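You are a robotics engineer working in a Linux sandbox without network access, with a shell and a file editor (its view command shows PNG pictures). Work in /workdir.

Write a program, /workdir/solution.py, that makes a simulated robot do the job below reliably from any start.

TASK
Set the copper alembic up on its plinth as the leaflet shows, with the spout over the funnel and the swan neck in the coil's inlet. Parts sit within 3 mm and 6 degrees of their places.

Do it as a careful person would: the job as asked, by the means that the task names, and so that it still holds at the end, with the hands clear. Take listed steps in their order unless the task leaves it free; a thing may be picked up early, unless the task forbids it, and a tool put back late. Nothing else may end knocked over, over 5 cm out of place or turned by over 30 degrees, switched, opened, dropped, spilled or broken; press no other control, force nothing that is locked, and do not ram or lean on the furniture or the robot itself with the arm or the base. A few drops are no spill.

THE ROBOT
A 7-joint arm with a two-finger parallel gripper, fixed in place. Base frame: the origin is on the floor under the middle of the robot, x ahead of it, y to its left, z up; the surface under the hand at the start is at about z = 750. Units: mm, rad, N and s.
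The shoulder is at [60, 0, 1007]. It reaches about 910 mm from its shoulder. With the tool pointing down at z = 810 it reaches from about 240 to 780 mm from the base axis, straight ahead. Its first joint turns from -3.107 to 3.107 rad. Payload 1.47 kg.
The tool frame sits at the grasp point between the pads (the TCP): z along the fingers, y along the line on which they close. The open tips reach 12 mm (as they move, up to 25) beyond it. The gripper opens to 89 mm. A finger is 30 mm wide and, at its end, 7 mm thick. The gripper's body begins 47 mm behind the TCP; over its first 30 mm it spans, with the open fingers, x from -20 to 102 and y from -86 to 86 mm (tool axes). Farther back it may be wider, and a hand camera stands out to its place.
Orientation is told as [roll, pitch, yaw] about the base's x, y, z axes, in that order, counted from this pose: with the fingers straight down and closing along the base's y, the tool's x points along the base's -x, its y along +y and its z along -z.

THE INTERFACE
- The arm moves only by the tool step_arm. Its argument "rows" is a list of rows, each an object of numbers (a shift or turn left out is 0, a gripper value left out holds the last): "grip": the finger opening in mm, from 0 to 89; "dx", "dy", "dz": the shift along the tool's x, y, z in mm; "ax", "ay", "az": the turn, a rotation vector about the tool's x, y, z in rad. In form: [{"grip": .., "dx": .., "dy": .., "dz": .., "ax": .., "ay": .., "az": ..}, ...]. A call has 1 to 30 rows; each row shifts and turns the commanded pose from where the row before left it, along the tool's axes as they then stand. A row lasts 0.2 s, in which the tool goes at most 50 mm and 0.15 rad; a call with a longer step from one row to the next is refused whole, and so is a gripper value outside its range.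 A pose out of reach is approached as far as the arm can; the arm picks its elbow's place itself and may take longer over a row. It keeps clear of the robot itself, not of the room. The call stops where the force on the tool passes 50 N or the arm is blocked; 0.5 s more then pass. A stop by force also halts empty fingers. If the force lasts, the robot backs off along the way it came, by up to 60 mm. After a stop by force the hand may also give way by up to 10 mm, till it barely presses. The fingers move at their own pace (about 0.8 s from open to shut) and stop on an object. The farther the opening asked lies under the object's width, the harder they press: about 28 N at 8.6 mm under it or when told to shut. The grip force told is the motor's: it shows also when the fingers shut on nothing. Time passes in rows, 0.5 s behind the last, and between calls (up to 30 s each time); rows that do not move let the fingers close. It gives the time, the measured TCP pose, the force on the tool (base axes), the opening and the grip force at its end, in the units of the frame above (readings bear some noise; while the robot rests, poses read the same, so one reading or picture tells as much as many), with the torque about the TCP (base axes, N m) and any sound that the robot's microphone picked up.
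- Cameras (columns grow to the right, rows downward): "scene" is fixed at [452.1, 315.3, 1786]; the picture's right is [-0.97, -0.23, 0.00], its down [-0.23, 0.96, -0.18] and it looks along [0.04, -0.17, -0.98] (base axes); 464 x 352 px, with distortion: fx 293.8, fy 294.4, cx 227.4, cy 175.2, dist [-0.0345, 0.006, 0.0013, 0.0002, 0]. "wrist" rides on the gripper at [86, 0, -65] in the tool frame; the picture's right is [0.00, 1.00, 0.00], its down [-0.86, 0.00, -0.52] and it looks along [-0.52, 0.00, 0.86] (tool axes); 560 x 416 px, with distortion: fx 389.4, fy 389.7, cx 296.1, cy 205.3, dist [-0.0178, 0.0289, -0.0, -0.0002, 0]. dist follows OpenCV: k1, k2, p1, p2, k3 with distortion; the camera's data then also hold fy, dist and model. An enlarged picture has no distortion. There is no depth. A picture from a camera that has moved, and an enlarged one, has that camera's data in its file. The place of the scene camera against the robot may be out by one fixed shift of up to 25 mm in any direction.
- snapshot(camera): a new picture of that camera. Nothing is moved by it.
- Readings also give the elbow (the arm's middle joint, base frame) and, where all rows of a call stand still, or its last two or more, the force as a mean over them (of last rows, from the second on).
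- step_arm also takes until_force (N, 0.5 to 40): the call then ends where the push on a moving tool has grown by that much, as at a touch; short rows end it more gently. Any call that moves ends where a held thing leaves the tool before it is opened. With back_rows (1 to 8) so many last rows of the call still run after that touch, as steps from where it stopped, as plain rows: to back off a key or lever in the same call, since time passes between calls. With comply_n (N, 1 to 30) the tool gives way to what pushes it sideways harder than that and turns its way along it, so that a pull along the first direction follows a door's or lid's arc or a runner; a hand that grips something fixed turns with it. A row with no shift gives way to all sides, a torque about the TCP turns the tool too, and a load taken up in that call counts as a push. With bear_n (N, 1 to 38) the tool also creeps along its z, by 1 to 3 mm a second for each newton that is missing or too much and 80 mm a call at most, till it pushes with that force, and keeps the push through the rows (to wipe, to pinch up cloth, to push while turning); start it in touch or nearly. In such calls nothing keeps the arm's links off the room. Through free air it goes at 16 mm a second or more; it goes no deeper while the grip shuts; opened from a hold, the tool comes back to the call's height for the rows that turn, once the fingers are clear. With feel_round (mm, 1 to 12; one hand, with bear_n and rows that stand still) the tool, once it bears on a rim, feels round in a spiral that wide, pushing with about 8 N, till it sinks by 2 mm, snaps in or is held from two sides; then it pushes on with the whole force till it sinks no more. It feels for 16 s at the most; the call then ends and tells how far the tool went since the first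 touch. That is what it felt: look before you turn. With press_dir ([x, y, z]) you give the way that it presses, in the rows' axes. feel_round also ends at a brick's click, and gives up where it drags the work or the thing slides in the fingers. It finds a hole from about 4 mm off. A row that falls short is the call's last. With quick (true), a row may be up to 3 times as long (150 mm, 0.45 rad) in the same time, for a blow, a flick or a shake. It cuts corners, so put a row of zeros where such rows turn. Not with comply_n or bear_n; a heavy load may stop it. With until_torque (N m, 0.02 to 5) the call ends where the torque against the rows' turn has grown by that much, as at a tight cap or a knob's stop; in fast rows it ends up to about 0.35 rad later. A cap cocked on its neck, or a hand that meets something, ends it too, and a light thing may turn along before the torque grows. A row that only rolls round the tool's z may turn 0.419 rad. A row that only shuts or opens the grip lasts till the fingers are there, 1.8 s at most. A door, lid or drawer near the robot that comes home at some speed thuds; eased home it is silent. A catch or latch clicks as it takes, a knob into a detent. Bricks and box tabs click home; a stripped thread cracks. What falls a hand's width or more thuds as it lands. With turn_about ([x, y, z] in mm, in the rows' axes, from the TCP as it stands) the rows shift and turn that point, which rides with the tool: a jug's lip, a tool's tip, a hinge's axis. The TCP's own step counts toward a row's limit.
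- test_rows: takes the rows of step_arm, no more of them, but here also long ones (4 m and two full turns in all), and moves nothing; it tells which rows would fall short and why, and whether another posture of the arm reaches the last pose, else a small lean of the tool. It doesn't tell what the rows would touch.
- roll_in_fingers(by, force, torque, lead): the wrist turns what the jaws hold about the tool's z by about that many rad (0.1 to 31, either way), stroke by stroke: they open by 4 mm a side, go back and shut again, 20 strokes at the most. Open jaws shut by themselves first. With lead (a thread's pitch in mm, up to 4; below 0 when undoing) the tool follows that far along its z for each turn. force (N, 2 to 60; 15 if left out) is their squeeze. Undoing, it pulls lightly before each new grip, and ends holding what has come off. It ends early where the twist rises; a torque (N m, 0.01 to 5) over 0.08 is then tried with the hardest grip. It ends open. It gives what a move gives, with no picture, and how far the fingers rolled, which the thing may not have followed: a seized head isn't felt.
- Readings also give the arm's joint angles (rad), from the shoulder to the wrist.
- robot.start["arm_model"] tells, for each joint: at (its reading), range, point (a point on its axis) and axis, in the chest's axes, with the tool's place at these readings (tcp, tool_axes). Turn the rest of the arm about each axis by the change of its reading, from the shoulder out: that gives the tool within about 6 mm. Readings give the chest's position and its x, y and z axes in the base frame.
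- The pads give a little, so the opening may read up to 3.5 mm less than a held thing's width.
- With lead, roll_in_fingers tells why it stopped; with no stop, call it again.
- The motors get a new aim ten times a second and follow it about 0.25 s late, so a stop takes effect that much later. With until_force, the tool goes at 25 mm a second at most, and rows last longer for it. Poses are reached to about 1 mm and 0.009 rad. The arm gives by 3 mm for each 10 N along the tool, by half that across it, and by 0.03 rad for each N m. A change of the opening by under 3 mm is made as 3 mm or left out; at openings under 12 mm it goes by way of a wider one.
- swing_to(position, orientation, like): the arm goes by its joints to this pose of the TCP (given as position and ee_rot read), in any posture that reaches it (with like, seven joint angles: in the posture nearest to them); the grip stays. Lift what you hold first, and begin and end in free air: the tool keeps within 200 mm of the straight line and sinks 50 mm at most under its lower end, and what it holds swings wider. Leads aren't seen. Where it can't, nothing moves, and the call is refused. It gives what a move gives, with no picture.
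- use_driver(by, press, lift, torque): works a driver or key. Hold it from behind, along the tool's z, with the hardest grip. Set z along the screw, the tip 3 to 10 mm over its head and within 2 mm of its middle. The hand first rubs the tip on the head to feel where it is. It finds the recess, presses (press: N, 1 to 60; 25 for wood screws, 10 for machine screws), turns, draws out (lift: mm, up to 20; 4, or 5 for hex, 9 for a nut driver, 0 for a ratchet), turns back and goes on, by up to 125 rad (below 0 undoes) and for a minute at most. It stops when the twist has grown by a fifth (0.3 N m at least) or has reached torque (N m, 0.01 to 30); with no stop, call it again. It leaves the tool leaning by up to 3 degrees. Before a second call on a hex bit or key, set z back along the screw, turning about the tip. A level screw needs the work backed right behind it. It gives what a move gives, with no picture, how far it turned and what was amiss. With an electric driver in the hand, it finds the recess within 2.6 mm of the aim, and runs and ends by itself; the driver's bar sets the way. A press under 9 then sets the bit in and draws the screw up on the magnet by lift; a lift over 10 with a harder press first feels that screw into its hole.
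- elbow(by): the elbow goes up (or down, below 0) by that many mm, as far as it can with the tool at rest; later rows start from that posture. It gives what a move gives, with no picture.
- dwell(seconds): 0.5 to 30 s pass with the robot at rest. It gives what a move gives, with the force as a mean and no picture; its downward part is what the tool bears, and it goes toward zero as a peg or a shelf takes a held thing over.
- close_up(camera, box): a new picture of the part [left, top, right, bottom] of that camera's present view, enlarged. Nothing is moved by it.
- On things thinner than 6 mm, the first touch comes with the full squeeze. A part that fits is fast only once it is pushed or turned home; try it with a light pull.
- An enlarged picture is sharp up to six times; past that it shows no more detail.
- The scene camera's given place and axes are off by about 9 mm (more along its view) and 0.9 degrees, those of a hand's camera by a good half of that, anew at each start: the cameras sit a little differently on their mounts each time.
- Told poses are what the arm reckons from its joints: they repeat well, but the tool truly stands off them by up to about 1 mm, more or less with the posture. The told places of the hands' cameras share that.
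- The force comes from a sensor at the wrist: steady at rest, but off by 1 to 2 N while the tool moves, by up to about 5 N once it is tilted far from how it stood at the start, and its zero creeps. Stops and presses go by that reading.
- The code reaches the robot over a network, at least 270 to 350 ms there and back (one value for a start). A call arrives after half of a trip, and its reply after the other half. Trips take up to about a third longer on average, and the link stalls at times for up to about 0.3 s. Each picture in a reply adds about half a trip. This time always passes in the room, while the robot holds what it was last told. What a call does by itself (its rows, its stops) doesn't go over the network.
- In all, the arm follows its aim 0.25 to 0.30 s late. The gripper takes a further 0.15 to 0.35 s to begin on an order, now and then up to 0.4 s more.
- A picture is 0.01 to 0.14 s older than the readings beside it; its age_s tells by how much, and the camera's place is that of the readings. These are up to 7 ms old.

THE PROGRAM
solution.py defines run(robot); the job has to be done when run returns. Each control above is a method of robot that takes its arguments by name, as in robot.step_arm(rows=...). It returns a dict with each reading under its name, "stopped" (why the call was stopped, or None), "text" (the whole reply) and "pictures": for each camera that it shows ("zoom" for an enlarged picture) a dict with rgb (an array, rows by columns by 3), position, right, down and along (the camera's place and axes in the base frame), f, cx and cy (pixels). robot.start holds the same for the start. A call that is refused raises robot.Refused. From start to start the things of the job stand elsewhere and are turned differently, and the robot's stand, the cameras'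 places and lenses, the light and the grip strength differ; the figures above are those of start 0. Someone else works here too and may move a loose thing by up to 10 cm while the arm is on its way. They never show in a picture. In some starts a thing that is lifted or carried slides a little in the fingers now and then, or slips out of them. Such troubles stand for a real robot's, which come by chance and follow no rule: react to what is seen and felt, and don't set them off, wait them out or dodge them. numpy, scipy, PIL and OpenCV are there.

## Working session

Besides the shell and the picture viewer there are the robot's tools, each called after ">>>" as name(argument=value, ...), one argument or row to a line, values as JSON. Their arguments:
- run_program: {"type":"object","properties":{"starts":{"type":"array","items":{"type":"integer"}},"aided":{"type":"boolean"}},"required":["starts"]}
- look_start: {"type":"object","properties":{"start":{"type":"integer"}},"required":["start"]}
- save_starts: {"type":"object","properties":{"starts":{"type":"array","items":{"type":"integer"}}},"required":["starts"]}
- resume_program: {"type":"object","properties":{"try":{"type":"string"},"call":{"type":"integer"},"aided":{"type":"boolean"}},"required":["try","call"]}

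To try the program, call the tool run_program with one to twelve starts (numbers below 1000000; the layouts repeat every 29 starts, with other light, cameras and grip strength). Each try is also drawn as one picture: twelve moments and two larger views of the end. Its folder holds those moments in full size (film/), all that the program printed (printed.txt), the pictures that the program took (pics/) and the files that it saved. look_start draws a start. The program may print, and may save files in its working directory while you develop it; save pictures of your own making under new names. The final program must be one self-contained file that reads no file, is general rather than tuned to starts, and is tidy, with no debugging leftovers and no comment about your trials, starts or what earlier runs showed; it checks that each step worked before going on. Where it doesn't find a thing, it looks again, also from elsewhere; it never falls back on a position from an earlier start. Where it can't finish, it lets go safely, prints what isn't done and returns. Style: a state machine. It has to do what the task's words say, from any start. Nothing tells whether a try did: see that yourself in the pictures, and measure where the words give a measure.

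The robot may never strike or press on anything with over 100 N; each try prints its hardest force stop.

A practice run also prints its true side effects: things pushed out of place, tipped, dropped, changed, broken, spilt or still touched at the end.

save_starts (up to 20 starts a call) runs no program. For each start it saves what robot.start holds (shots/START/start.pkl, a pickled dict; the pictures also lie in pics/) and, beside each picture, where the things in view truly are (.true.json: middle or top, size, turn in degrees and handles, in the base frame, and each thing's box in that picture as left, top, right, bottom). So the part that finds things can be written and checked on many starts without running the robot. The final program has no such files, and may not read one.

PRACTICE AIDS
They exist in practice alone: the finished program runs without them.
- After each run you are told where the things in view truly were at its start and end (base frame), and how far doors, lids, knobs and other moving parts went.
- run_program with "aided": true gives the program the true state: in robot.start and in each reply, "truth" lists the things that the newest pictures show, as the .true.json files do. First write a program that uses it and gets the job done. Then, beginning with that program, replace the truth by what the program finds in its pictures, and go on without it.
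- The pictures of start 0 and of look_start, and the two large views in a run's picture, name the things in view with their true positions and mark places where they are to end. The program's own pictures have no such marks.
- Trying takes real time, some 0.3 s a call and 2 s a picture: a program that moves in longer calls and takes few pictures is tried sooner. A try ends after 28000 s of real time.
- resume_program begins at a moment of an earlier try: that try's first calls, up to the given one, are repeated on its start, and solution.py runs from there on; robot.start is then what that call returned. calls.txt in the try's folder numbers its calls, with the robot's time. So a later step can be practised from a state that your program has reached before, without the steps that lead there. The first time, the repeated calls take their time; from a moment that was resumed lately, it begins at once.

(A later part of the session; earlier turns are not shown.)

>>> run_program(
  starts=[1035,1036,1037,1039,1041,1042,1043,1044,1045,1046,1050,1052],
)

```text
start 1035: the program ran to its end; ended at 886 s after 469 calls; force stops 0; side effects: none; picture: runs/029_start1035/film.png
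truly, at the start (base frame, mm): spirit burner middle [455.0, -14.0, 779.0], turned -92.0 degrees; stove ring middle [413.0, 395.0, 785.0], turned -90.0 degrees; copper boiler middle [522.0, 414.0, 792.0], turned 160.0 degrees; copper column middle [317.0, 414.0, 778.0], turned -167.0 degrees; petal sieve middle [447.0, 223.0, 786.0], turned -161.0 degrees; onion helmet middle [662.0, 240.0, 789.0], turned -23.0 degrees; cooler pedestal middle [540.0, -111.0, 802.0], turned -91.0 degrees; receiver phial middle [476.0, -179.0, 785.0], turned 75.0 degrees; phial funnel middle [441.0, -122.0, 776.0], turned 84.0 degrees; cooling bucket middle [537.0, -278.0, 790.0], turned -141.0 degrees; cooling coil middle [434.0, 56.0, 796.0], turned 12.0 degrees; swan neck pipe middle [629.0, -148.0, 801.0], turned -90.0 degrees; dial thermometer middle [349.0, -10.0, 765.0], turned 176.0 degrees; alembic kit board middle [506.0, 100.0, 783.0], turned -90.0 degrees; walnut plinth middle [553.0, 100.0, 769.0], turned -90.0 degrees
truly, at the end (base frame, mm): stove ring middle [554.0, 191.0, 799.0], turned -90.0 degrees; copper boiler middle [554.0, 191.0, 853.0], turned 130.0 degrees; copper column middle [554.0, 191.0, 903.0], turned 178.0 degrees; onion helmet middle [553.0, 190.0, 949.0], turned -22.0 degrees; cooler pedestal middle [553.0, 50.0, 816.0], turned -76.0 degrees; receiver phial middle [554.0, -8.0, 799.0], turned 16.0 degrees; phial funnel middle [554.0, -8.0, 830.0], turned 40.0 degrees; cooling bucket middle [554.0, 33.0, 885.0], turned -90.0 degrees; cooling coil middle [553.0, 50.0, 899.0], turned -88.0 degrees; swan neck pipe middle [553.0, 122.0, 965.0], turned -90.0 degrees; dial thermometer middle [554.0, 190.0, 1012.0], turned -90.0 degrees; alembic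 kit board middle [506.0, 100.0, 783.0], turned -90.0 degrees; walnut plinth middle [553.0, 100.0, 769.0], turned -90.0 degrees; alembic leaflet middle [815.0, -68.0, 883.0], turned -96.0 degrees
The alembic is set up.

start 1036: the program ran to its end; ended at 892 s after 450 calls; force stops 0; side effects: none; picture: runs/029_start1036/film.png
truly, at the start (base frame, mm): spirit burner middle [635.0, 432.0, 776.0], turned -82.0 degrees; stove ring middle [560.0, 447.0, 781.0], turned -26.0 degrees; copper boiler middle [583.0, 323.0, 792.0], turned 5.0 degrees; copper column middle [822.0, 168.0, 774.0], turned -61.0 degrees; petal sieve middle [474.0, 114.0, 786.0], turned 19.0 degrees; onion helmet middle [759.0, 283.0, 789.0], turned -147.0 degrees; cooler pedestal middle [480.0, -291.0, 802.0], turned 111.0 degrees; receiver phial middle [570.0, 230.0, 785.0], turned 35.0 degrees; phial funnel middle [567.0, -317.0, 776.0], turned 179.0 degrees; cooling bucket middle [527.0, -45.0, 790.0], turned 140.0 degrees; cooling coil middle [647.0, -209.0, 796.0], turned 160.0 degrees; swan neck pipe middle [729.0, -198.0, 801.0], turned -90.0 degrees; dial thermometer middle [643.0, -300.0, 765.0], turned -46.0 degrees; alembic kit board middle [606.0, 50.0, 783.0], turned -90.0 degrees; walnut plinth middle [653.0, 50.0, 769.0], turned -90.0 degrees
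truly, at the end (base frame, mm): spirit burner middle [654.0, 140.0, 793.0], turned -36.0 degrees; stove ring middle [653.0, 141.0, 799.0], turned -30.0 degrees; copper boiler middle [653.0, 141.0, 853.0], turned -10.0 degrees; copper column middle [653.0, 140.0, 903.0], turned -105.0 degrees; onion helmet middle [653.0, 140.0, 949.0], turned -148.0 degrees; cooler pedestal middle [653.0, 0.0, 816.0], turned 140.0 degrees; receiver phial middle [653.0, -58.0, 799.0], turned -69.0 degrees; phial funnel middle [653.0, -58.0, 830.0], turned 134.0 degrees; cooling bucket middle [654.0, -16.0, 885.0], turned -90.0 degrees; cooling coil middle [654.0, 1.0, 899.0], turned -89.0 degrees; swan neck pipe middle [652.0, 72.0, 965.0], turned -90.0 degrees; dial thermometer middle [652.0, 140.0, 1012.0], turned -90.0 degrees; alembic kit board middle [606.0, 50.0, 783.0], turned -90.0 degrees; walnut plinth middle [654.0, 50.0, 769.0], turned -90.0 degrees
grasp: things have changed round the burner
The alembic is set up.

start 1037: the program ran to its end; ended at 871 s after 466 calls; force stops 0; side effects: none; picture: runs/029_start1037/film.png
truly, at the start (base frame, mm): spirit burner middle [444.0, 57.0, 779.0], turned -101.0 degrees; stove ring middle [747.0, 186.0, 785.0], turned -136.0 degrees; copper boiler middle [638.0, 185.0, 792.0], turned -90.0 degrees; copper column middle [581.0, 302.0, 774.0], turned 162.0 degrees; petal sieve middle [416.0, -43.0, 782.0], turned -22.0 degrees; onion helmet middle [547.0, 177.0, 789.0], turned 69.0 degrees; cooler pedestal middle [565.0, -396.0, 802.0], turned 7.0 degrees; receiver phial middle [659.0, -332.0, 785.0], turned 104.0 degrees; phial funnel middle [508.0, -112.0, 776.0], turned -5.0 degrees;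 cooling bucket middle [479.0, -399.0, 790.0], turned 106.0 degrees; cooling coil middle [463.0, -278.0, 796.0], turned -33.0 degrees; swan neck pipe middle [729.0, -348.0, 801.0], turned -90.0 degrees; dial thermometer middle [452.0, -173.0, 765.0], turned 124.0 degrees; alembic kit board middle [606.0, -100.0, 783.0], turned -90.0 degrees; walnut plinth middle [654.0, -100.0, 769.0], turned -90.0 degrees
truly, at the end (base frame, mm): spirit burner middle [653.0, -9.0, 793.0], turned -116.0 degrees; stove ring middle [654.0, -10.0, 799.0], turned -90.0 degrees; copper boiler middle [655.0, -10.0, 853.0], turned -105.0 degrees; copper column middle [655.0, -9.0, 903.0], turned 162.0 degrees; onion helmet middle [654.0, -10.0, 949.0], turned 158.0 degrees; cooler pedestal middle [653.0, -149.0, 816.0], turned 37.0 degrees; receiver phial middle [653.0, -207.0, 799.0], turned 178.0 degrees; phial funnel middle [654.0, -208.0, 830.0], turned -88.0 degrees; cooling bucket middle [654.0, -167.0, 885.0], turned -90.0 degrees; cooling coil middle [654.0, -150.0, 899.0], turned -89.0 degrees; swan neck pipe middle [654.0, -78.0, 965.0], turned -90.0 degrees; dial thermometer middle [653.0, -10.0, 1012.0], turned -90.0 degrees; alembic kit board middle [606.0, -100.0, 783.0], turned -90.0 degrees; walnut plinth middle [654.0, -100.0, 769.0], turned -90.0 degrees
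grasp: the arm stopped: stopped in row 5: the held thing left the tool; the commanded pose is now the measured one
The helmet is not where it was.
The alembic is set up.

start 1039: the program ran to its end; ended at 812 s after 424 calls; force stops 0; side effects: none; picture: runs/029_start1039/film.png
truly, at the start (base frame, mm): spirit burner middle [470.0, 136.0, 775.0], turned -67.0 degrees; stove ring middle [552.0, 387.0, 785.0], turned 17.0 degrees; copper boiler middle [512.0, 251.0, 792.0], turned 150.0 degrees; copper column middle [568.0, 20.0, 783.0], turned -119.0 degrees; petal sieve middle [469.0, -52.0, 782.0], turned -44.0 degrees; onion helmet middle [582.0, 116.0, 789.0], turned -140.0 degrees; cooler pedestal middle [683.0, -164.0, 802.0], turned -93.0 degrees; receiver phial middle [464.0, -248.0, 776.0], turned 73.0 degrees; phial funnel middle [600.0, -58.0, 776.0], turned 8.0 degrees; cooling bucket middle [713.0, -281.0, 790.0], turned -81.0 degrees; cooling coil middle [575.0, -142.0, 796.0], turned 24.0 degrees; swan neck pipe middle [778.0, -198.0, 801.0], turned -90.0 degrees; dial thermometer middle [814.0, -254.0, 765.0], turned -74.0 degrees; alembic kit board middle [656.0, 50.0, 783.0], turned -90.0 degrees; walnut plinth middle [704.0, 50.0, 769.0], turned -90.0 degrees
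truly, at the end (base frame, mm): stove ring middle [704.0, 140.0, 799.0], turned -30.0 degrees; copper boiler middle [704.0, 139.0, 853.0], turned 135.0 degrees; copper column middle [704.0, 139.0, 903.0], turned 152.0 degrees; onion helmet middle [704.0, 139.0, 949.0], turned -65.0 degrees; cooler pedestal middle [703.0, -1.0, 816.0], turned -78.0 degrees; receiver phial middle [704.0, -58.0, 799.0], turned -2.0 degrees; phial funnel middle [704.0, -58.0, 830.0], turned -52.0 degrees; cooling bucket middle [704.0, -18.0, 885.0], turned -90.0 degrees; cooling coil middle [704.0, -1.0, 899.0], turned -89.0 degrees; swan neck pipe middle [704.0, 71.0, 965.0], turned -90.0 degrees; dial thermometer middle [704.0, 139.0, 1012.0], turned -90.0 degrees; alembic kit board middle [656.0, 50.0, 783.0], turned -90.0 degrees; walnut plinth middle [704.0, 50.0, 769.0], turned -90.0 degrees
The alembic is set up.

start 1041: the program ran to its end; ended at 939 s after 503 calls; force stops 0; side effects: none; picture: runs/029_start1041/film.png
truly, at the start (base frame, mm): spirit burner middle [426.0, 20.0, 779.0], turned -20.0 degrees; stove ring middle [414.0, 222.0, 785.0], turned 60.0 degrees; copper boiler middle [584.0, 442.0, 792.0], turned 72.0 degrees; copper column middle [779.0, 391.0, 775.0], turned -82.0 degrees; petal sieve middle [372.0, -111.0, 782.0], turned 88.0 degrees; onion helmet middle [440.0, 129.0, 789.0], turned -41.0 degrees; cooler pedestal middle [537.0, -160.0, 802.0], turned 79.0 degrees; receiver phial middle [367.0, 382.0, 776.0], turned 172.0 degrees; phial funnel middle [690.0, -4.0, 776.0], turned 112.0 degrees; cooling bucket middle [417.0, -222.0, 790.0], turned -31.0 degrees; cooling coil middle [447.0, -129.0, 796.0], turned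 -105.0 degrees; swan neck pipe middle [679.0, -148.0, 801.0], turned -90.0 degrees; dial thermometer middle [534.0, -281.0, 760.0], turned 26.0 degrees
truly, at the end (base frame, mm): stove ring middle [604.0, 190.0, 799.0], turned 30.0 degrees; copper boiler middle [604.0, 190.0, 853.0], turned 42.0 degrees; copper column middle [604.0, 190.0, 903.0], turned -149.0 degrees; onion helmet middle [603.0, 190.0, 949.0], turned 79.0 degrees; cooler pedestal middle [603.0, 50.0, 816.0], turned 94.0 degrees; receiver phial middle [604.0, -8.0, 799.0], turned 96.0 degrees; phial funnel middle [604.0, -8.0, 830.0], turned 7.0 degrees; cooling bucket middle [603.0, 33.0, 885.0], turned -90.0 degrees; cooling coil middle [603.0, 50.0, 899.0], turned -90.0 degrees; swan neck pipe middle [602.0, 122.0, 965.0], turned -90.0 degrees; dial thermometer middle [601.0, 190.0, 1012.0], turned -90.0 degrees; alembic kit board middle [556.0, 100.0, 783.0], turned -90.0 degrees; walnut plinth middle [603.0, 100.0, 769.0], turned -90.0 degrees
grasp: the arm stopped: stopped in row 5: the held thing left the tool; the commanded pose is now the measured one
The burner is not where it was.
The alembic is set up.

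start 1042: the program ran to its end; ended at 871 s after 463 calls; force stops 0; side effects: none; picture: runs/029_start1042/film.png
truly, at the start (base frame, mm): spirit burner middle [235.0, 397.0, 779.0], turned -110.0 degrees; stove ring middle [35.0, 582.0, 782.0], turned 92.0 degrees; copper boiler middle [192.0, 519.0, 792.0], turned 46.0 degrees; copper column middle [403.0, 575.0, 779.0], turned -172.0 degrees; petal sieve middle [261.0, 672.0, 786.0], turned -164.0 degrees; onion helmet middle [110.0, 454.0, 789.0], turned 120.0 degrees; cooler pedestal middle [416.0, 199.0, 802.0], turned 119.0 degrees; receiver phial middle [559.0, 231.0, 785.0], turned 110.0 degrees; phial funnel middle [236.0, 266.0, 776.0], turned 19.0 degrees; cooling bucket middle [577.0, 18.0, 785.0], turned -78.0 degrees; cooling coil middle [387.0, 119.0, 796.0], turned -59.0 degrees; swan neck pipe middle [620.0, 269.0, 801.0], turned -45.0 degrees; dial thermometer middle [301.0, 268.0, 765.0], turned -19.0 degrees; walnut plinth middle [391.0, 391.0, 769.0], turned -45.0 degrees; alembic kit board middle [358.0, 358.0, 783.0], turned -45.0 degrees
truly, at the end (base frame, mm): spirit burner middle [329.0, 455.0, 793.0], turned -110.0 degrees; stove ring middle [328.0, 455.0, 799.0], turned 135.0 degrees; copper boiler middle [329.0, 455.0, 853.0], turned 31.0 degrees; copper column middle [328.0, 455.0, 903.0], turned 145.0 degrees; onion helmet middle [329.0, 454.0, 949.0], turned -149.0 degrees; cooler pedestal middle [427.0, 356.0, 816.0], turned 134.0 degrees; receiver phial middle [468.0, 315.0, 799.0], turned -175.0 degrees; phial funnel middle [468.0, 316.0, 830.0], turned -55.0 degrees; cooling bucket middle [439.0, 344.0, 885.0], turned -44.0 degrees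; cooling coil middle [427.0, 356.0, 899.0], turned -44.0 degrees; swan neck pipe middle [377.0, 407.0, 965.0], turned -45.0 degrees; dial thermometer middle [329.0, 455.0, 1012.0], turned -45.0 degrees; alembic kit board middle [358.0, 358.0, 783.0], turned -45.0 degrees; walnut plinth middle [391.0, 391.0, 769.0], turned -45.0 degrees
The alembic is set up.

start 1043: the program ran to its end; ended at 1086 s after 559 calls; force stops 0; side effects: none; picture: runs/029_start1043/film.png
truly, at the start (base frame, mm): spirit burner middle [535.0, 173.0, 779.0], turned 44.0 degrees; stove ring middle [461.0, 353.0, 785.0], turned -97.0 degrees; copper boiler middle [685.0, 351.0, 792.0], turned -60.0 degrees; copper column middle [807.0, 202.0, 774.0], turned -138.0 degrees; petal sieve middle [445.0, 153.0, 786.0], turned 137.0 degrees; onion helmet middle [638.0, 225.0, 789.0], turned -84.0 degrees; cooler pedestal middle [648.0, -277.0, 802.0], turned -49.0 degrees; receiver phial middle [522.0, 261.0, 785.0], turned -177.0 degrees; phial funnel middle [430.0, 8.0, 767.0], turned -6.0 degrees; cooling bucket middle [595.0, -386.0, 786.0], turned -4.0 degrees; cooling coil middle [422.0, -334.0, 792.0], turned -116.0 degrees; swan neck pipe middle [729.0, -248.0, 801.0], turned -90.0 degrees; dial thermometer middle [735.0, -118.0, 765.0], turned 171.0 degrees
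truly, at the end (base frame, mm): spirit burner middle [653.0, 90.0, 793.0], turned 44.0 degrees; stove ring middle [653.0, 90.0, 799.0], turned -30.0 degrees; copper boiler middle [653.0, 90.0, 853.0], turned -75.0 degrees; copper column middle [653.0, 90.0, 903.0], turned -93.0 degrees; onion helmet middle [653.0, 90.0, 949.0], turned -159.0 degrees; cooler pedestal middle [654.0, -50.0, 816.0], turned -19.0 degrees; receiver phial middle [653.0, -108.0, 799.0], turned 79.0 degrees; phial funnel middle [653.0, -107.0, 830.0], turned -78.0 degrees; cooling bucket middle [654.0, -67.0, 885.0], turned -90.0 degrees; cooling coil middle [654.0, -50.0, 899.0], turned -89.0 degrees; swan neck pipe middle [653.0, 22.0, 965.0], turned -90.0 degrees; dial thermometer middle [653.0, 90.0, 1012.0], turned -91.0 degrees; alembic kit board middle [606.0, 0.0, 783.0], turned -90.0 degrees; walnut plinth middle [654.0, 0.0, 769.0], turned -90.0 degrees
carry: the arm stopped: stopped in row 8: the held thing left the tool; the commanded pose is now the measured one
The swan neck is not where it was.
grasp: the swan neck is not in the fingers
grasp: the hand met something at the thermometer
grasp: the hand met something at the thermometer
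The alembic is set up.

start 1044: the program ran to its end; ended at 888 s after 474 calls; force stops 0; side effects: none; picture: runs/029_start1044/film.png
truly, at the start (base frame, mm): spirit burner middle [502.0, 271.0, 779.0], turned -141.0 degrees; stove ring middle [495.0, 378.0, 785.0], turned -161.0 degrees; copper boiler middle [589.0, 300.0, 792.0], turned -2.0 degrees; copper column middle [563.0, 486.0, 779.0], turned -66.0 degrees; petal sieve middle [499.0, 185.0, 786.0], turned 81.0 degrees; onion helmet middle [750.0, 319.0, 789.0], turned 158.0 degrees; cooler pedestal middle [509.0, -113.0, 802.0], turned -76.0 degrees; receiver phial middle [420.0, 154.0, 776.0], turned 125.0 degrees; phial funnel middle [578.0, -298.0, 767.0], turned -9.0 degrees; cooling bucket middle [449.0, 45.0, 790.0], turned -60.0 degrees; cooling coil middle [414.0, -93.0, 791.0], turned 27.0 degrees; swan neck pipe middle [728.0, -148.0, 801.0], turned -90.0 degrees; dial thermometer middle [533.0, -47.0, 765.0], turned 154.0 degrees
truly, at the end (base frame, mm): spirit burner middle [653.0, 190.0, 793.0], turned -155.0 degrees; stove ring middle [654.0, 190.0, 799.0], turned 150.0 degrees; copper boiler middle [655.0, 190.0, 853.0], turned -17.0 degrees; copper column middle [655.0, 190.0, 903.0], turned 127.0 degrees; onion helmet middle [655.0, 191.0, 949.0], turned 142.0 degrees; cooler pedestal middle [654.0, 50.0, 816.0], turned -61.0 degrees; receiver phial middle [653.0, -7.0, 799.0], turned 21.0 degrees; phial funnel middle [654.0, -8.0, 830.0], turned -53.0 degrees; cooling bucket middle [654.0, 34.0, 885.0], turned -90.0 degrees; cooling coil middle [654.0, 51.0, 899.0], turned -90.0 degrees; swan neck pipe middle [655.0, 123.0, 965.0], turned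 -90.0 degrees; dial thermometer middle [656.0, 192.0, 1012.0], turned -90.0 degrees; alembic kit board middle [606.0, 100.0, 783.0], turned -90.0 degrees; walnut plinth middle [654.0, 100.0, 769.0], turned -90.0 degrees
The alembic is set up.

start 1045: the program ran to its end; ended at 843 s after 433 calls; force stops 0; side effects: none; picture: runs/029_start1045/film.png
truly, at the start (base frame, mm): spirit burner middle [651.0, 127.0, 779.0], turned 150.0 degrees; stove ring middle [400.0, 283.0, 785.0], turned -166.0 degrees; copper boiler middle [518.0, 346.0, 792.0], turned 168.0 degrees; copper column middle [636.0, 278.0, 783.0], turned -128.0 degrees; petal sieve middle [420.0, -58.0, 786.0], turned 6.0 degrees; onion helmet middle [488.0, 211.0, 789.0], turned 105.0 degrees; cooler pedestal middle [461.0, -136.0, 802.0], turned -87.0 degrees; receiver phial middle [525.0, -247.0, 785.0], turned -67.0 degrees; phial funnel middle [379.0, -336.0, 776.0], turned 61.0 degrees; cooling bucket middle [473.0, -388.0, 786.0], turned 3.0 degrees; cooling coil middle [322.0, -181.0, 792.0], turned 20.0 degrees; swan neck pipe middle [629.0, -248.0, 801.0], turned -90.0 degrees; dial thermometer middle [677.0, -320.0, 772.0], turned 77.0 degrees
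truly, at the end (base frame, mm): spirit burner middle [652.0, 125.0, 779.0], turned 150.0 degrees; stove ring middle [553.0, 90.0, 799.0], turned 150.0 degrees; copper boiler middle [554.0, 91.0, 853.0], turned 152.0 degrees; copper column middle [554.0, 90.0, 903.0], turned -143.0 degrees; onion helmet middle [554.0, 90.0, 949.0], turned -151.0 degrees; cooler pedestal middle [553.0, -50.0, 816.0], turned -72.0 degrees; receiver phial middle [554.0, -107.0, 799.0], turned -96.0 degrees; phial funnel middle [554.0, -107.0, 830.0], turned 46.0 degrees; cooling bucket middle [553.0, -67.0, 885.0], turned -90.0 degrees; cooling coil middle [553.0, -51.0, 899.0], turned -90.0 degrees; swan neck pipe middle [554.0, 22.0, 965.0], turned -90.0 degrees; dial thermometer middle [554.0, 90.0, 1012.0], turned -90.0 degrees; alembic kit board middle [506.0, 0.0, 783.0], turned -90.0 degrees; walnut plinth middle [554.0, 0.0, 769.0], turned -90.0 degrees; alembic leaflet middle [838.0, -182.0, 883.0], turned -102.0 degrees
grasp: the arm stopped: stopped in row 5: the held thing left the tool; the commanded pose is now the measured one
The burner is not where it was.
The burner is not where it was.
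The alembic is set up.

start 1046: the program ran to its end; ended at 1050 s after 563 calls; force stops 0; side effects: none; picture: runs/029_start1046/film.png
truly, at the start (base frame, mm): spirit burner middle [525.0, 248.0, 776.0], turned 17.0 degrees; stove ring middle [562.0, 333.0, 785.0], turned -76.0 degrees; copper boiler middle [671.0, 445.0, 788.0], turned -129.0 degrees; copper column middle [698.0, 245.0, 783.0], turned -90.0 degrees; petal sieve middle [520.0, 40.0, 782.0], turned 1.0 degrees; onion helmet middle [847.0, 189.0, 789.0], turned -87.0 degrees; cooler pedestal middle [640.0, -252.0, 802.0], turned 112.0 degrees; receiver phial middle [519.0, -16.0, 776.0], turned -1.0 degrees; phial funnel middle [748.0, -317.0, 776.0], turned -123.0 degrees; cooling bucket middle [541.0, -287.0, 790.0], turned 162.0 degrees; cooling coil middle [616.0, 150.0, 796.0], turned -26.0 degrees; swan neck pipe middle [829.0, -198.0, 801.0], turned -90.0 degrees; dial thermometer middle [710.0, -209.0, 765.0], turned 40.0 degrees
truly, at the end (base frame, mm): stove ring middle [753.0, 141.0, 799.0], turned -30.0 degrees; copper boiler middle [754.0, 141.0, 853.0], turned -143.0 degrees; copper column middle [753.0, 141.0, 903.0], turned -75.0 degrees; onion helmet middle [753.0, 141.0, 949.0], turned -118.0 degrees; cooler pedestal middle [754.0, 1.0, 816.0], turned 172.0 degrees; receiver phial middle [754.0, -57.0, 799.0], turned -121.0 degrees; phial funnel middle [754.0, -57.0, 830.0], turned -4.0 degrees; cooling bucket middle [754.0, -16.0, 885.0], turned -90.0 degrees; cooling coil middle [753.0, 1.0, 899.0], turned -91.0 degrees; swan neck pipe middle [754.0, 74.0, 965.0], turned -90.0 degrees; dial thermometer middle [754.0, 142.0, 1012.0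], turned -90.0 degrees; alembic kit board middle [706.0, 50.0, 783.0], turned -90.0 degrees; walnut plinth middle [754.0, 50.0, 769.0], turned -90.0 degrees
grasp: things have changed round the bucket
The alembic is set up.

start 1050: the program ran to its end; ended at 1035 s after 529 calls; force stops 0; side effects: none; picture: runs/029_start1050/film.png
truly, at the start (base frame, mm): spirit burner middle [374.0, 83.0, 776.0], turned 74.0 degrees; stove ring middle [496.0, 245.0, 785.0], turned -94.0 degrees; copper boiler middle [702.0, 181.0, 792.0], turned 42.0 degrees; copper column middle [590.0, 150.0, 783.0], turned -176.0 degrees; petal sieve middle [590.0, 228.0, 786.0], turned -83.0 degrees; onion helmet middle [794.0, 79.0, 774.0], turned 55.0 degrees; cooler pedestal middle [590.0, -325.0, 802.0], turned -83.0 degrees; receiver phial middle [514.0, -196.0, 785.0], turned -169.0 degrees; phial funnel middle [449.0, 61.0, 776.0], turned 108.0 degrees; cooling bucket middle [486.0, -53.0, 790.0], turned 88.0 degrees; cooling coil middle [371.0, -235.0, 792.0], turned -48.0 degrees; swan neck pipe middle [679.0, -298.0, 801.0], turned -90.0 degrees; dial thermometer middle [395.0, -130.0, 765.0], turned 168.0 degrees; alembic kit board middle [556.0, -50.0, 783.0], turned -90.0 degrees; walnut plinth middle [604.0, -50.0, 769.0], turned -90.0 degrees
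truly, at the end (base frame, mm): spirit burner middle [603.0, 41.0, 793.0], turned 44.0 degrees; stove ring middle [603.0, 41.0, 799.0], turned -90.0 degrees; copper boiler middle [604.0, 40.0, 853.0], turned 26.0 degrees; copper column middle [604.0, 41.0, 903.0], turned 140.0 degrees; onion helmet middle [605.0, 41.0, 949.0], turned 54.0 degrees; cooler pedestal middle [603.0, -100.0, 816.0], turned -67.0 degrees; receiver phial middle [603.0, -157.0, 799.0], turned 146.0 degrees; phial funnel middle [604.0, -157.0, 830.0], turned 17.0 degrees; cooling bucket middle [603.0, -117.0, 885.0], turned -90.0 degrees; cooling coil middle [604.0, -100.0, 899.0], turned -89.0 degrees; swan neck pipe middle [604.0, -28.0, 965.0], turned -90.0 degrees; dial thermometer middle [604.0, 40.0, 1012.0], turned -90.0 degrees; alembic kit board middle [556.0, -50.0, 783.0], turned -90.0 degrees; walnut plinth middle [604.0, -50.0, 769.0], turned -90.0 degrees
The alembic is set up.

start 1052: the program ran to its end; ended at 1220 s after 681 calls; force stops 0; side effects: none; picture: runs/029_start1052/film.png
truly, at the start (base frame, mm): spirit burner middle [762.0, 171.0, 770.0], turned 65.0 degrees; stove ring middle [485.0, 272.0, 785.0], turned 77.0 degrees; copper boiler middle [701.0, 292.0, 792.0], turned 179.0 degrees; copper column middle [613.0, 301.0, 783.0], turned -23.0 degrees; petal sieve middle [364.0, -68.0, 781.0], turned -57.0 degrees; onion helmet middle [602.0, 196.0, 789.0], turned 150.0 degrees; cooler pedestal middle [578.0, -240.0, 802.0], turned 178.0 degrees; receiver phial middle [461.0, 33.0, 785.0], turned 26.0 degrees; phial funnel middle [445.0, 179.0, 776.0], turned -178.0 degrees; cooling bucket middle [441.0, -344.0, 790.0],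 turned 125.0 degrees; cooling coil middle [372.0, 97.0, 792.0], turned 60.0 degrees; swan neck pipe middle [679.0, -248.0, 801.0], turned -90.0 degrees; dial thermometer middle [715.0, -239.0, 765.0], turned 125.0 degrees; alembic kit board middle [556.0, 0.0, 783.0], turned -90.0 degrees; walnut plinth middle [604.0, 0.0, 769.0], turned -90.0 degrees
truly, at the end (base frame, mm): spirit burner middle [604.0, 91.0, 793.0], turned -40.0 degrees; stove ring middle [603.0, 89.0, 799.0], turned 29.0 degrees; copper boiler middle [602.0, 89.0, 853.0], turned 73.0 degrees; copper column middle [602.0, 89.0, 903.0], turned -37.0 degrees; onion helmet middle [603.0, 90.0, 949.0], turned 90.0 degrees; cooler pedestal middle [604.0, -50.0, 816.0], turned -152.0 degrees; receiver phial middle [604.0, -108.0, 799.0], turned -33.0 degrees; phial funnel middle [604.0, -108.0, 830.0], turned 80.0 degrees; cooling bucket middle [604.0, -67.0, 885.0], turned -90.0 degrees; cooling coil middle [603.0, -51.0, 899.0], turned -86.0 degrees; swan neck pipe middle [603.0, 22.0, 965.0], turned -90.0 degrees; dial thermometer middle [603.0, 90.0, 1012.0], turned -90.0 degrees; alembic kit board middle [556.0, 0.0, 783.0], turned -90.0 degrees; walnut plinth middle [604.0, 0.0, 769.0], turned -90.0 degrees; alembic leaflet middle [899.0, -105.0, 883.0], turned -81.0 degrees
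insert: the boiler does not go home
insert: the boiler does not go home
The alembic is set up.
```

```bash
cd /workdir
grep -v "^[a-z]" runs/029_start1045/log.txt | sed -n 1,75p | cut -c1-200
```

```text
   0.0 #0 FIND_PLINTH 
   6.0 #3 SURVEY 
  49.6 #30    swing 2.4s move 0.22 dq[-0.22  0.    0.22  0.   -0.01 -0.    0.  ] e[-0.04  0.28 -0.71] None
  49.6 #31    fit0 leaflet         leaflet     v[7, 8, 9, 10, 11, 12, 13, 14] sup 0.74 n 2022 d[ 1.48 -0.45  0.04] r[0.   0.01 0.01]
  49.6 #31    found [7, 8, 9, 10, 11, 12, 13, 14] [('burner', 0.7, ''), ('stove ring', 0.56, ''), ('boiler', 0.75, ''), ('column', 0.71, ''), ('sieve', 0.77, ''), ('helmet', 0.69, ''), ('pedestal', 0.
  49.6 #31    mount [-1.77 -1.43  3.75] plinth [552.47   0.44 772.61] missing [] {}
  49.6 #31 INSPECT burner
  87.0 #35    fit1 <genexpr>       burner      v[15, 16] sup 0.77 n  514 d[ 0.3   0.28 -0.27] r[-0.35  0.53  0.  ]
  87.0 #35    fit2 check_others    column      v[16] sup 0.77 n  311 d[0.58 0.72 0.12] r[ 0.23 -0.28 -0.  ]
  87.0 #35    plan cost 4.4 w40 lean 0>0 src[650.06 127.43 758.98] tilt 0 dst[552.4   90.44 772.59] tcp[ 0.    0.   34.69]
  87.0 #35    seen 
  87.0 #35 GRASP burner
  94.7 #38    fit3 grasp           burner      v[17] sup 0.77 n  260 d[ 0.07 -0.13 -0.07] r[-0.03 -0.01  0.  ]
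  96.8 #39    feel touched=False left[-0.29 -0.36  0.01] df[0.  0.3 0.3] 
  99.4 #40    feel touched=False left[-0.22 -0.43 -1.29] df[-0.1  0.  -0.3] 
 101.2 #41    grip 0 gap 38.4 force 26.6 f[-0.1  0.8  0.4] dz 0.9 q[ 0.21  0.65  0.01  1.64 -0.01  0.85 -0.04]
 103.0 #42    STOP time_s: 103.0
 103.0 #42    !! Setback('the arm stopped: stopped in row 5: the held thing left the tool; the commanded pose is now the measured one') 
 103.0 #42    PRINT grasp: the arm stopped: stopped in row 5: the held thing left the tool; the commanded pose is now the measured one
 103.0 #42 RECOVER burner
 103.0 #42    PRINT The burner is not where it was.
 105.8 #43    feel touched=False left[ 0.67 -0.22  0.6 ] df[-0.1 -0.6  0.1] 
 108.2 #44    feel touched=False left[-0.13  0.18  0.1 ] df[ 0.3  0.5 -0.6] 
 108.2 #44 SEARCH burner
 112.7 #46    grip 89.0 gap 88.4 force 0.0 f[0.  0.6 0. ] dz -0.3 q[ 0.18 -0.17  0.06  2.48 -0.05  0.43 -0.68]
 116.1 #49    fit4 <genexpr>       burner      v[18, 19] sup 0.50 n  471 d[ 0.07  0.09 -0.27] r[-0.97  0.44  0.09]
 116.1 #49    fit5 <genexpr>       burner      v[18, 19] sup 0.52 n  508 d[ 1.51 -0.05 -4.32] r[-3.24  1.59 -2.82]
 116.1 #49    fit6 <genexpr>       burner      v[18, 19] sup 0.52 n  508 d[ 1.51 -0.05 -4.32] r[-3.24  1.59 -2.82]
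 116.1 #49    fit7 <genexpr>       burner      v[18, 19] sup 0.49 n  506 d[-0.83  0.59 -3.49] r[ 0.92 -4.26  1.38]
 116.1 #49    fit8 <genexpr>       burner      v[18, 19] sup 0.49 n  506 d[-0.83  0.59 -3.49] r[ 0.92 -4.26  1.38]
 116.1 #49    fit9 <genexpr>       burner      v[18, 19] sup 0.52 n  508 d[ 2.77  2.13 -4.73] r[5.42 0.68 6.09]
 116.1 #49    fit10 <genexpr>       burner      v[18, 19] sup 0.52 n  508 d[ 2.77  2.13 -4.73] r[5.42 0.68 6.09]
 116.1 #49    fit11 <genexpr>       burner      v[18, 19] sup 0.51 n  498 d[ 0.14  0.01 -3.95] r[-0.67  0.76  0.03]
 116.1 #49    fit12 <genexpr>       burner      v[18, 19] sup 0.50 n  471 d[ 0.07  0.09 -0.27] r[-0.97  0.44  0.09]
 116.1 #49    fit13 <genexpr>       burner      v[18, 19] sup 0.50 n  496 d[-2.49 -2.36 -4.22] r[-5.22  0.3   6.76]
 116.1 #49    fit14 <genexpr>       burner      v[18, 19] sup 0.50 n  496 d[-2.49 -2.36 -4.22] r[-5.22  0.3   6.76]
 116.1 #49 REVIEW burner
 122.4 #53 INSPECT burner
 129.2 #57    fit15 group 1 v[22, 23] sup 0.75 n 3274 d[-0.04 -0.26 -0.05] r-0.02
 129.2 #57    fit16 <genexpr>       burner      v[22, 23] sup 0.39 n  459 d[ 0.05  0.22 -2.45] r[0.98 0.51 0.25]
 129.2 #57    PRINT The burner is not where it was.
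 129.2 #57    seen 
 129.2 #57 SEARCH burner
 136.4 #61    fit17 <genexpr>       burner      v[24, 25] sup 0.51 n  476 d[-0.26  0.32  0.06] r[ 0.09 -0.2  -0.02]
 136.4 #61    fit18 <genexpr>       burner      v[24, 25] sup 0.52 n  509 d[ 4.03  0.4  -4.03] r[-3.36  0.29 -3.6 ]
 136.4 #61    fit19 <genexpr>       burner      v[24, 25] sup 0.52 n  509 d[ 4.03  0.4  -4.03] r[-3.36  0.29 -3.6 ]
 136.4 #61    fit20 <genexpr>       burner      v[24, 25] sup 0.49 n  500 d[-1.17 -0.31 -3.47] r[-0.67  0.62  0.46]
 136.4 #61    fit21 <genexpr>       burner      v[24, 25] sup 0.49 n  500 d[-1.17 -0.31 -3.47] r[-0.67  0.62  0.46]
 136.4 #61    fit22 <genexpr>       burner      v[24, 25] sup 0.52 n  499 d[ 0.07  0.48 -3.95] r[-0.95  1.26  0.15]
 136.4 #61    fit23 <genexpr>       burner      v[24, 25] sup 0.47 n  507 d[ 3.78  0.34 -3.07] r[-1.83 -0.92 -1.6 ]
 136.4 #61    fit24 <genexpr>       burner      v[24, 25] sup 0.47 n  507 d[ 3.78  0.34 -3.07] r[-1.83 -0.92 -1.6 ]
 136.4 #61    fit25 <genexpr>       burner      v[24, 25] sup 0.51 n  509 d[-0.9   0.55 -3.42] r[-3.57  1.51  4.99]
 136.4 #61    fit26 <genexpr>       burner      v[24, 25] sup 0.51 n  509 d[-0.9   0.55 -3.42] r[-3.57  1.51  4.99]
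 136.4 #61    fit27 <genexpr>       burner      v[24, 25] sup 0.40 n  533 d[-0.77  1.28 -5.93] r[-1.78  1.07  4.01]
 136.4 #61 INSPECT stove ring
 144.6 #65    fit28 <genexpr>       stove ring  v[26, 27] sup 0.70 n 2185 d[ 0.12  0.26 -0.28] r[  0.19   0.23 -18.41]
 144.6 #65    fit29 <genexpr>       stove ring  v[26, 27] sup 0.62 n 2190 d[ 0.09  0.28 -0.31] r[0.22 0.23 3.9 ]
 144.6 #65    fit30 <genexpr>       stove ring  v[26, 27] sup 0.70 n 2189 d[ 0.11  0.26 -0.28] r[0.2  0.24 1.54]
 144.6 #65    fit31 check_others    boiler      v[27] sup 0.84 n  275 d[0.26 0.24 0.01] r[ 0.01 -0.64  0.  ]
 144.6 #65    fit32 check_others    helmet      v[26] sup 0.73 n  226 d[ 0.59 -0.43 -0.37] r[-0.71 -0.21  0.01]
 144.6 #65    plan cost 3.5 w58 lean 10>10 src[398.95 282.81 758.69] tilt 0 dst[552.36  90.18 772.54] tcp[-1.84  1.06 58.05]
 144.6 #65    seen 
 144.6 #65 GRASP stove ring
 149.6 #68    fit33 grasp           stove ring  v[28] sup 0.71 n 1185 d[ 0.19 -0.29 -0.02] r[ 0.01 -0.02 -0.09]
 151.8 #69    feel touched=False left[-0.29 -0.6  -0.16] df[0.  0.  0.2] 
 154.4 #70    feel touched=False left[-0.54 -1.24 -1.12] df[0.2 0.7 0.1] 
 156.8 #71    grip 0 gap 58.0 force 26.5 f[-0.6  0.4  0.2] dz 0.5 q[ 0.69  0.26  0.01  2.15 -0.02  0.9  -0.05]
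 158.8 #73    fit34 look_at_load    stove ring  v[29] sup 0.68 n 1036 d[ 0.01  0.8  -0.16] r[ 0.03 -0.15 -0.14]
 158.8 #73 CARRY stove ring
 163.1 #74 INSERT stove ring
 163.1 #75    fit35 look_at_load    stove ring  v[30] sup 0.64 n 1034 d[-0.01 -0.01  0.09] r[-0.06  0.02  0.  ]
 163.1 #75    fit36 group 2 v[30] sup 0.65 n 1327 d[-0.3  -0.18  0.08] r0.03
 166.9 #77    fit37 look_at_load    stove ring  v[31] sup 0.64 n 1040 d[ 0.07 -0.   -0.01] r[-0.01  0.    0.01]
 166.9 #77    fit38 group 2 v[30, 31] sup 0.66 n 2052 d[-0.08 -0.04 -0.2 ] r0.03
 173.5 #80    feel touched=True left[0.18 0.22 3.52] df[ 0.2 -0.3  1. ] 
```

```bash
cd /workdir && sed -n '/INSPECT boiler/,/INSPECT column/p' runs/029_start1052/log.txt | cut -c1-170 | head -120
```

```text
 191.9 #96 INSPECT boiler
 201.2 #101    fit32 <genexpr>       boiler      v[35, 36] sup 0.69 n 1231 d[ 0.04 -0.09  0.54] r[-0.22 -0.18  0.04]
 201.2 #101    fit33 check_others    column      v[35, 36] sup 0.79 n 1171 d[0.29 0.12 0.16] r[0.02 0.01 0.  ]
 201.2 #101    fit34 check_others    helmet      v[35] sup 0.73 n  188 d[-0.14  0.09  0.17] r[-0.37  0.86  0.  ]
 201.2 #101    plan cost 3.6 w49 lean 10>10 src[700.61 291.91 758.75] tilt 0 dst[602.26  89.88 818.77] tcp[ 1.46 -2.52 77.52]
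 201.2 #101    seen 
 201.2 #101 GRASP boiler
 206.2 #104    fit35 grasp           boiler      v[37] sup 0.73 n  621 d[-0.5  -0.23 -0.76] r[0.12 0.39 0.  ]
 208.4 #105    feel touched=False left[ 0.4   0.02 -0.07] df[0.1 0.7 0.2] 
 210.9 #106    feel touched=False left[ 0.39  0.17 -0.51] df[ 0.  -0.3 -0.1] 
 213.0 #107    grip 0 gap 48.7 force 24.3 f[-0.6  0.6  0.5] dz 0.0 q[ 0.41  0.81  0.02  1.29  0.02  0.87 -0.12]
 214.9 #109    fit36 look_at_load    boiler      v[38] sup 0.79 n  487 d[ 0.73  0.87 -0.35] r[0.03 0.06 0.01]
 214.9 #109 CARRY boiler
 219.6 #110 INSERT boiler
 219.6 #111    fit37 look_at_load    boiler      v[39] sup 0.78 n  485 d[ 0.15  0.03 -0.13] r[0.03 0.26 0.01]
 219.6 #111    fit38 group 3 v[39] sup 0.59 n  720 d[-0.9  -0.72 -1.26] r0.10
 219.6 #111    fit39 apparent_target stove ring  v[39] sup 0.24 n   76 d[ 0.18 -0.13 -0.  ] r[-0.01 -0.   -0.  ]
 222.7 #113    fit40 look_at_load    boiler      v[40] sup 0.79 n  487 d[ 0.01 -0.01 -0.01] r[0.03 0.03 0.  ]
 222.7 #113    fit41 group 3 v[39, 40] sup 0.63 n 1283 d[-0.13 -0.04 -0.45] r-0.02
 222.7 #113    fit42 apparent_target stove ring  v[39, 40] sup 0.26 n   49 d[ 0.33 -0.1  -0.01] r[-0.   -0.01 -0.  ]
 231.5 #118    feel touched=True left[1.03 0.38 5.95] df[-0.2  0.   1.3] 
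 231.5 #119    fit43 look_at_load    boiler      v[41] sup 0.77 n  487 d[-0.    0.01 -0.  ] r[0.01 0.01 0.  ]
 234.2 #121    fit44 look_at_load    boiler      v[42] sup 0.79 n  487 d[ 0. -0.  0.] r[0.01 0.02 0.  ]
 234.2 #121    fit45 group 3 v[39, 42] sup 0.62 n 1323 d[ 0.17 -0.    0.15] r0.01
 234.2 #121    fit46 apparent_target stove ring  v[39, 42] sup 0.36 n   49 d[ 0.21 -0.1  -0.01] r[-0.   -0.01 -0.  ]
 240.4 #124    feel touched=True left[-0.03  0.6   5.69] df[-0.2  0.   1.3] 
 240.4 #125    fit47 look_at_load    boiler      v[43] sup 0.77 n  487 d[ 0.02  0.01 -0.02] r[0.   0.04 0.  ]
 242.8 #127    fit48 look_at_load    boiler      v[44] sup 0.79 n  487 d[-0.01 -0.    0.01] r[-0.   -0.03 -0.  ]
 242.8 #127    fit49 group 3 v[39, 44] sup 0.61 n 1350 d[-0.04 -0.1  -0.15] r0.00
 242.8 #127    fit50 apparent_target stove ring  v[39, 44] sup 0.49 n   67 d[ 0.2  -0.2  -0.01] r[-0.01 -0.01 -0.  ]
 251.6 #132    feel touched=True left[-0.49  0.38  5.66] df[-0.3 -0.5  1.5] 
 251.6 #133    fit51 look_at_load    boiler      v[45] sup 0.78 n  487 d[ 0. -0. -0.] r[0.01 0.01 0.  ]
 254.4 #135    fit52 look_at_load    boiler      v[46] sup 0.78 n  487 d[-0.01  0.01  0.01] r[-0.01 -0.01 -0.  ]
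 254.4 #135    fit53 group 3 v[39, 46] sup 0.61 n 1332 d[ 0.09 -0.08 -0.01] r-0.01
 254.4 #135    fit54 apparent_target stove ring  v[39, 46] sup 0.42 n   70 d[ 0.1  -0.18 -0.  ] r[-0.01 -0.    0.  ]
 263.2 #140    feel touched=True left[ 0.4  -0.18  5.76] df[ 0.4 -0.1  1. ] 
 263.2 #141    fit55 look_at_load    boiler      v[47] sup 0.77 n  487 d[ 0.01 -0.01 -0.01] r[0.01 0.01 0.  ]
 265.9 #143    fit56 look_at_load    boiler      v[48] sup 0.79 n  487 d[-0.01  0.    0.01] r[ 0.01 -0.    0.  ]
 265.9 #143    fit57 group 3 v[39, 48] sup 0.62 n 1326 d[0.01 0.04 0.05] r-0.01
 265.9 #143    fit58 apparent_target stove ring  v[39, 48] sup 0.45 n   73 d[-0.   -0.11 -0.  ] r[-0. -0.  0.]
 271.0 #145    feel touched=True left[0.38 0.89 5.81] df[-0.1  0.1  1.6] 
 271.0 #146    fit59 look_at_load    boiler      v[49] sup 0.79 n  487 d[ 0.02  0.   -0.02] r[0.02 0.04 0.  ]
 273.7 #148    fit60 look_at_load    boiler      v[50] sup 0.79 n  487 d[-0. -0.  0.] r[0.01 0.   0.  ]
 273.7 #148    fit61 group 3 v[39, 50] sup 0.64 n 1332 d[-0.09  0.1   0.  ] r0.00
 273.7 #148    fit62 apparent_target stove ring  v[39, 50] sup 0.46 n   76 d[-0.08 -0.04  0.  ] r[-0.  0. -0.]
 279.2 #150    feel touched=True left[0.72 0.13 5.92] df[0.2 1.1 1.5] 
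 279.2 #151    fit63 look_at_load    boiler      v[51] sup 0.78 n  487 d[-0.01 -0.   -0.01] r[-0.   -0.09 -0.  ]
 281.6 #153    fit64 look_at_load    boiler      v[52] sup 0.79 n  487 d[ 0.01  0.   -0.  ] r[0.01 0.01 0.  ]
 281.6 #153    fit65 group 3 v[39, 52] sup 0.62 n 1310 d[-0.12 -0.16 -0.03] r0.01
 281.6 #153    fit66 apparent_target stove ring  v[39, 52] sup 0.37 n   60 d[ 0.06 -0.11 -0.  ] r[-0. -0. -0.]
 287.9 #156    feel touched=True left[0.39 0.29 6.17] df[-0.4  0.3  0.8] 
 287.9 #157    fit67 look_at_load    boiler      v[53] sup 0.77 n  487 d[ 0.    0.   -0.01] r[-0.01  0.   -0.  ]
 290.3 #159    fit68 look_at_load    boiler      v[54] sup 0.78 n  487 d[-0.   -0.01  0.01] r[0.02 0.   0.  ]
 290.3 #159    fit69 group 3 v[39, 54] sup 0.61 n 1308 d[0.17 0.12 0.02] r0.03
 290.3 #159    fit70 apparent_target stove ring  v[39, 54] sup 0.37 n   54 d[-0.11 -0.05  0.  ] r[-0.  0.  0.]
 299.2 #164    feel touched=True left[-0.75  0.14  5.64] df[-0.3  0.   1.6] 
 299.2 #165    fit71 look_at_load    boiler      v[55] sup 0.77 n  487 d[ 0.01  0.01 -0.  ] r[-0.01  0.09 -0.  ]
 301.6 #167    fit72 look_at_load    boiler      v[56] sup 0.78 n  486 d[-0.01  0.    0.01] r[-0.02 -0.   -0.  ]
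 301.6 #167    fit73 group 3 v[39, 56] sup 0.63 n 1276 d[-0.17  0.04 -0.06] r-0.01
 301.6 #167    fit74 apparent_target stove ring  v[39, 56] sup 0.39 n   54 d[ 0.02 -0.07 -0.  ] r[-0. -0.  0.]
 310.4 #172    feel touched=True left[-0.26 -0.78  5.89] df[ 0.  -0.4  1.7] 
 310.4 #173    fit75 look_at_load    boiler      v[57] sup 0.78 n  486 d[ 0.01  0.   -0.01] r[-0.    0.01 -0.  ]
 313.0 #175    fit76 look_at_load    boiler      v[58] sup 0.78 n  487 d[-0.01 -0.    0.01] r[-0.01 -0.01 -0.  ]
 313.0 #175    fit77 group 3 v[39, 58] sup 0.63 n 1324 d[0.13 0.02 0.09] r-0.01
 313.0 #175    fit78 apparent_target stove ring  v[39, 58] sup 0.47 n   75 d[-0.02 -0.05  0.  ] r[-0. -0.  0.]
 317.4 #177    feel touched=True left[ 0.5  -0.31 10.3 ] df[ 0.1 -0.1  1.4] 
 317.4 #178    fit79 look_at_load    boiler      v[59] sup 0.79 n  487 d[-0.02 -0.01 -0.01] r[ 0.03 -0.29  0.01]
 319.9 #180    fit80 look_at_load    boiler      v[60] sup 0.79 n  487 d[ 0.01  0.   -0.01] r[ 0.   -0.03  0.  ]
 319.9 #180    fit81 group 3 v[39, 60] sup 0.63 n 1357 d[ 0.   -0.04  0.11] r-0.02
 319.9 #180    fit82 apparent_target stove ring  v[39, 60] sup 0.31 n   93 d[ 0.19 -0.19 -0.01] r[-0.01 -0.01  0.  ]
 323.9 #182    feel touched=True left[ 0.27  0.5  10.63] df[-0.5 -0.1  1.3] 
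 323.9 #183    fit83 look_at_load    boiler      v[61] sup 0.78 n  486 d[-0.01  0.    0.01] r[ 0.01 -0.02  0.  ]
 326.3 #185    fit84 look_at_load    boiler      v[62] sup 0.78 n  485 d[ 0.  0. -0.] r[0. 0. 0.]
 326.3 #185    fit85 group 3 v[39, 62] sup 0.64 n 1357 d[-0.05  0.04 -0.16] r0.00
 326.3 #185    fit86 apparent_target stove ring  v[39, 62] sup 0.30 n   84 d[-0.25  0.05  0.01] r[0.   0.01 0.  ]
 334.0 #190    feel touched=True left[ 0.07  0.14 10.78] df[0.3 0.5 0.7] 
 334.0 #191    fit87 look_at_load    boiler      v[63] sup 0.77 n  487 d[ 0.  0. -0.] r[-0.01  0.02 -0.  ]
 336.4 #193    fit88 look_at_load    boiler      v[64] sup 0.78 n  487 d[-0. -0. -0.] r[0.01 0.   0.  ]
 336.4 #193    fit89 group 3 v[39, 64] sup 0.65 n 1304 d[-0.02 -0.    0.15] r0.01
 336.4 #193    fit90 apparent_target stove ring  v[39, 64] sup 0.37 n   59 d[ 0.   -0.06 -0.  ] r[-0. -0.  0.]
 344.2 #198    feel touched=True left[ 1.11  0.05 10.53] df[-0.2  0.6  1.5] 
 344.2 #199    fit91 look_at_load    boiler      v[65] sup 0.78 n  487 d[0.01 0.01 0.  ] r[-0.02  0.2  -0.  ]
 348.3 #201    !! Setback('the boiler does not go home') 
 348.3 #201    PRINT insert: the boiler does not go home
 348.3 #201 RECOVER boiler
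 348.3 #202    fit92 look_at_load    boiler      v[66] sup 0.79 n  487 d[-0.03 -0.    0.03] r[-0.05 -0.01 -0.01]
 348.3 #202    fit93 look_at_load    boiler      v[66] sup 0.79 n  486 d[ 0.44  0.03 -0.44] r[-0.07 -0.08 -0.01]
 348.3 #202    fit94 look_at_load    boiler      v[66] sup 0.79 n  485 d[ 0.3   0.   -0.47] r[-0.09  0.39 -0.02]
 348.3 #202    fit95 look_at_load    boiler      v[66] sup 0.78 n  485 d[ 0.32  0.02 -0.57] r[-0.02  0.43 -0.  ]
 348.3 #202    fit96 look_at_load    boiler      v[66] sup 0.79 n  486 d[ 0.45 -0.   -0.5 ] r[-0.09  0.05 -0.02]
 348.3 #202 CARRY boiler
 351.2 #203 INSERT boiler
 351.2 #204    fit97 look_at_load    boiler      v[67] sup 0.77 n  487 d[ 0.  0. -0.] r[-0.02  0.   -0.  ]
 351.2 #204    fit98 group 3 v[67] sup 0.63 n  726 d[ 0.13  0.1  -0.32] r-0.00
 351.2 #204    fit99 apparent_target stove ring  v[67] sup 0.37 n   55 d[ 0.06 -0.01 -0.  ] r[-0. -0.  0.]
 354.2 #206    fit100 look_at_load    boiler      v[68] sup 0.79 n  487 d[ 0.01 -0.01 -0.01] r[0.03 0.04 0.  ]
 354.2 #206    fit101 group 3 v[67, 68] sup 0.64 n 1294 d[ 0.03 -0.01  0.07] r0.00
 354.2 #206    fit102 apparent_target stove ring  v[67, 68] sup 0.37 n   57 d[ 0.03 -0.03 -0.  ] r[-0. -0.  0.]
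 359.4 #208    feel touched=True left[0.21 0.29 6.15] df[-0.4  0.5  1.7] 
 359.4 #209    fit103 look_at_load    boiler      v[69] sup 0.77 n  487 d[-0.01  0.01  0.  ] r[ 0.02 -0.02  0.  ]
 361.7 #211    fit104 look_at_load    boiler      v[70] sup 0.78 n  487 d[ 0.01 -0.   -0.  ] r[0.01 0.02 0.  ]
 361.7 #211    fit105 group 3 v[67, 70] sup 0.64 n 1328 d[-0.06  0.02  0.07] r-0.01
 361.7 #211    fit106 apparent_target stove ring  v[67, 70] sup 0.46 n   74 d[0.03 0.01 0.  ] r[ 0. -0.  0.]
 366.7 #213    feel touched=True left[0.03 0.05 6.19] df[-0.6 -0.2  1.6] 
 366.7 #214    fit107 look_at_load    boiler      v[71] sup 0.76 n  487 d[ 0.01  0.   -0.01] r[0.01 0.01 0.  ]
 369.1 #216    fit108 look_at_load    boiler      v[72] sup 0.78 n  487 d[-0.01  0.    0.01] r[ 0.   -0.01  0.  ]
 369.1 #216    fit109 group 3 v[67, 72] sup 0.62 n 1288 d[-0.06 -0.11 -0.06] r0.01
 369.1 #216    fit110 apparent_target stove ring  v[67, 72] sup 0.37 n   55 d[ 0.08 -0.03 -0.  ] r[-0. -0.  0.]
 377.7 #221    feel touched=True left[-0.88  0.48  5.85] df[ 0.  -0.3  1.9] 
 377.7 #222    fit111 look_at_load    boiler      v[73] sup 0.77 n  487 d[ 0.01  0.   -0.02] r[-0.01 -0.02 -0.  ]
 380.2 #224    fit112 look_at_load    boiler      v[74] sup 0.79 n  487 d[-0.02 -0.    0.02] r[-0.01 -0.02 -0.  ]
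 380.2 #224    fit113 group 3 v[67, 74] sup 0.62 n 1313 d[ 0.14 -0.16 -0.11] r-0.03
 380.2 #224    fit114 apparent_target stove ring  v[67, 74] sup 0.36 n   75 d[ 0.12 -0.1  -0.  ] r[-0. -0.  0.]
 386.7 #227    feel touched=True left[-0.73  0.05  5.97] df[0.2 0.1 1.4] 
 386.7 #228    fit115 look_at_load    boiler      v[75] sup 0.77 n  487 d[ 0.01  0.   -0.  ] r[-0.    0.07 -0.  ]
 389.3 #230    fit116 look_at_load    boiler      v[76] sup 0.79 n  487 d[-0. -0.  0.] r[0.   0.01 0.  ]
 389.3 #230    fit117 group 3 v[67, 76] sup 0.65 n 1322 d[0.01 0.19 0.07] r0.01
 389.3 #230    fit118 apparent_target stove ring  v[67, 76] sup 0.44 n   78 d[-0.05  0.02  0.  ] r[0. 0. 0.]
 397.0 #235    feel touched=True left[-0.9  -0.24 10.69] df[0.1 0.2 1.3] 
 397.0 #236    fit119 look_at_load    boiler      v[77] sup 0.78 n  487 d[ 0.01 -0.01 -0.01] r[ 0.01 -0.    0.  ]
```

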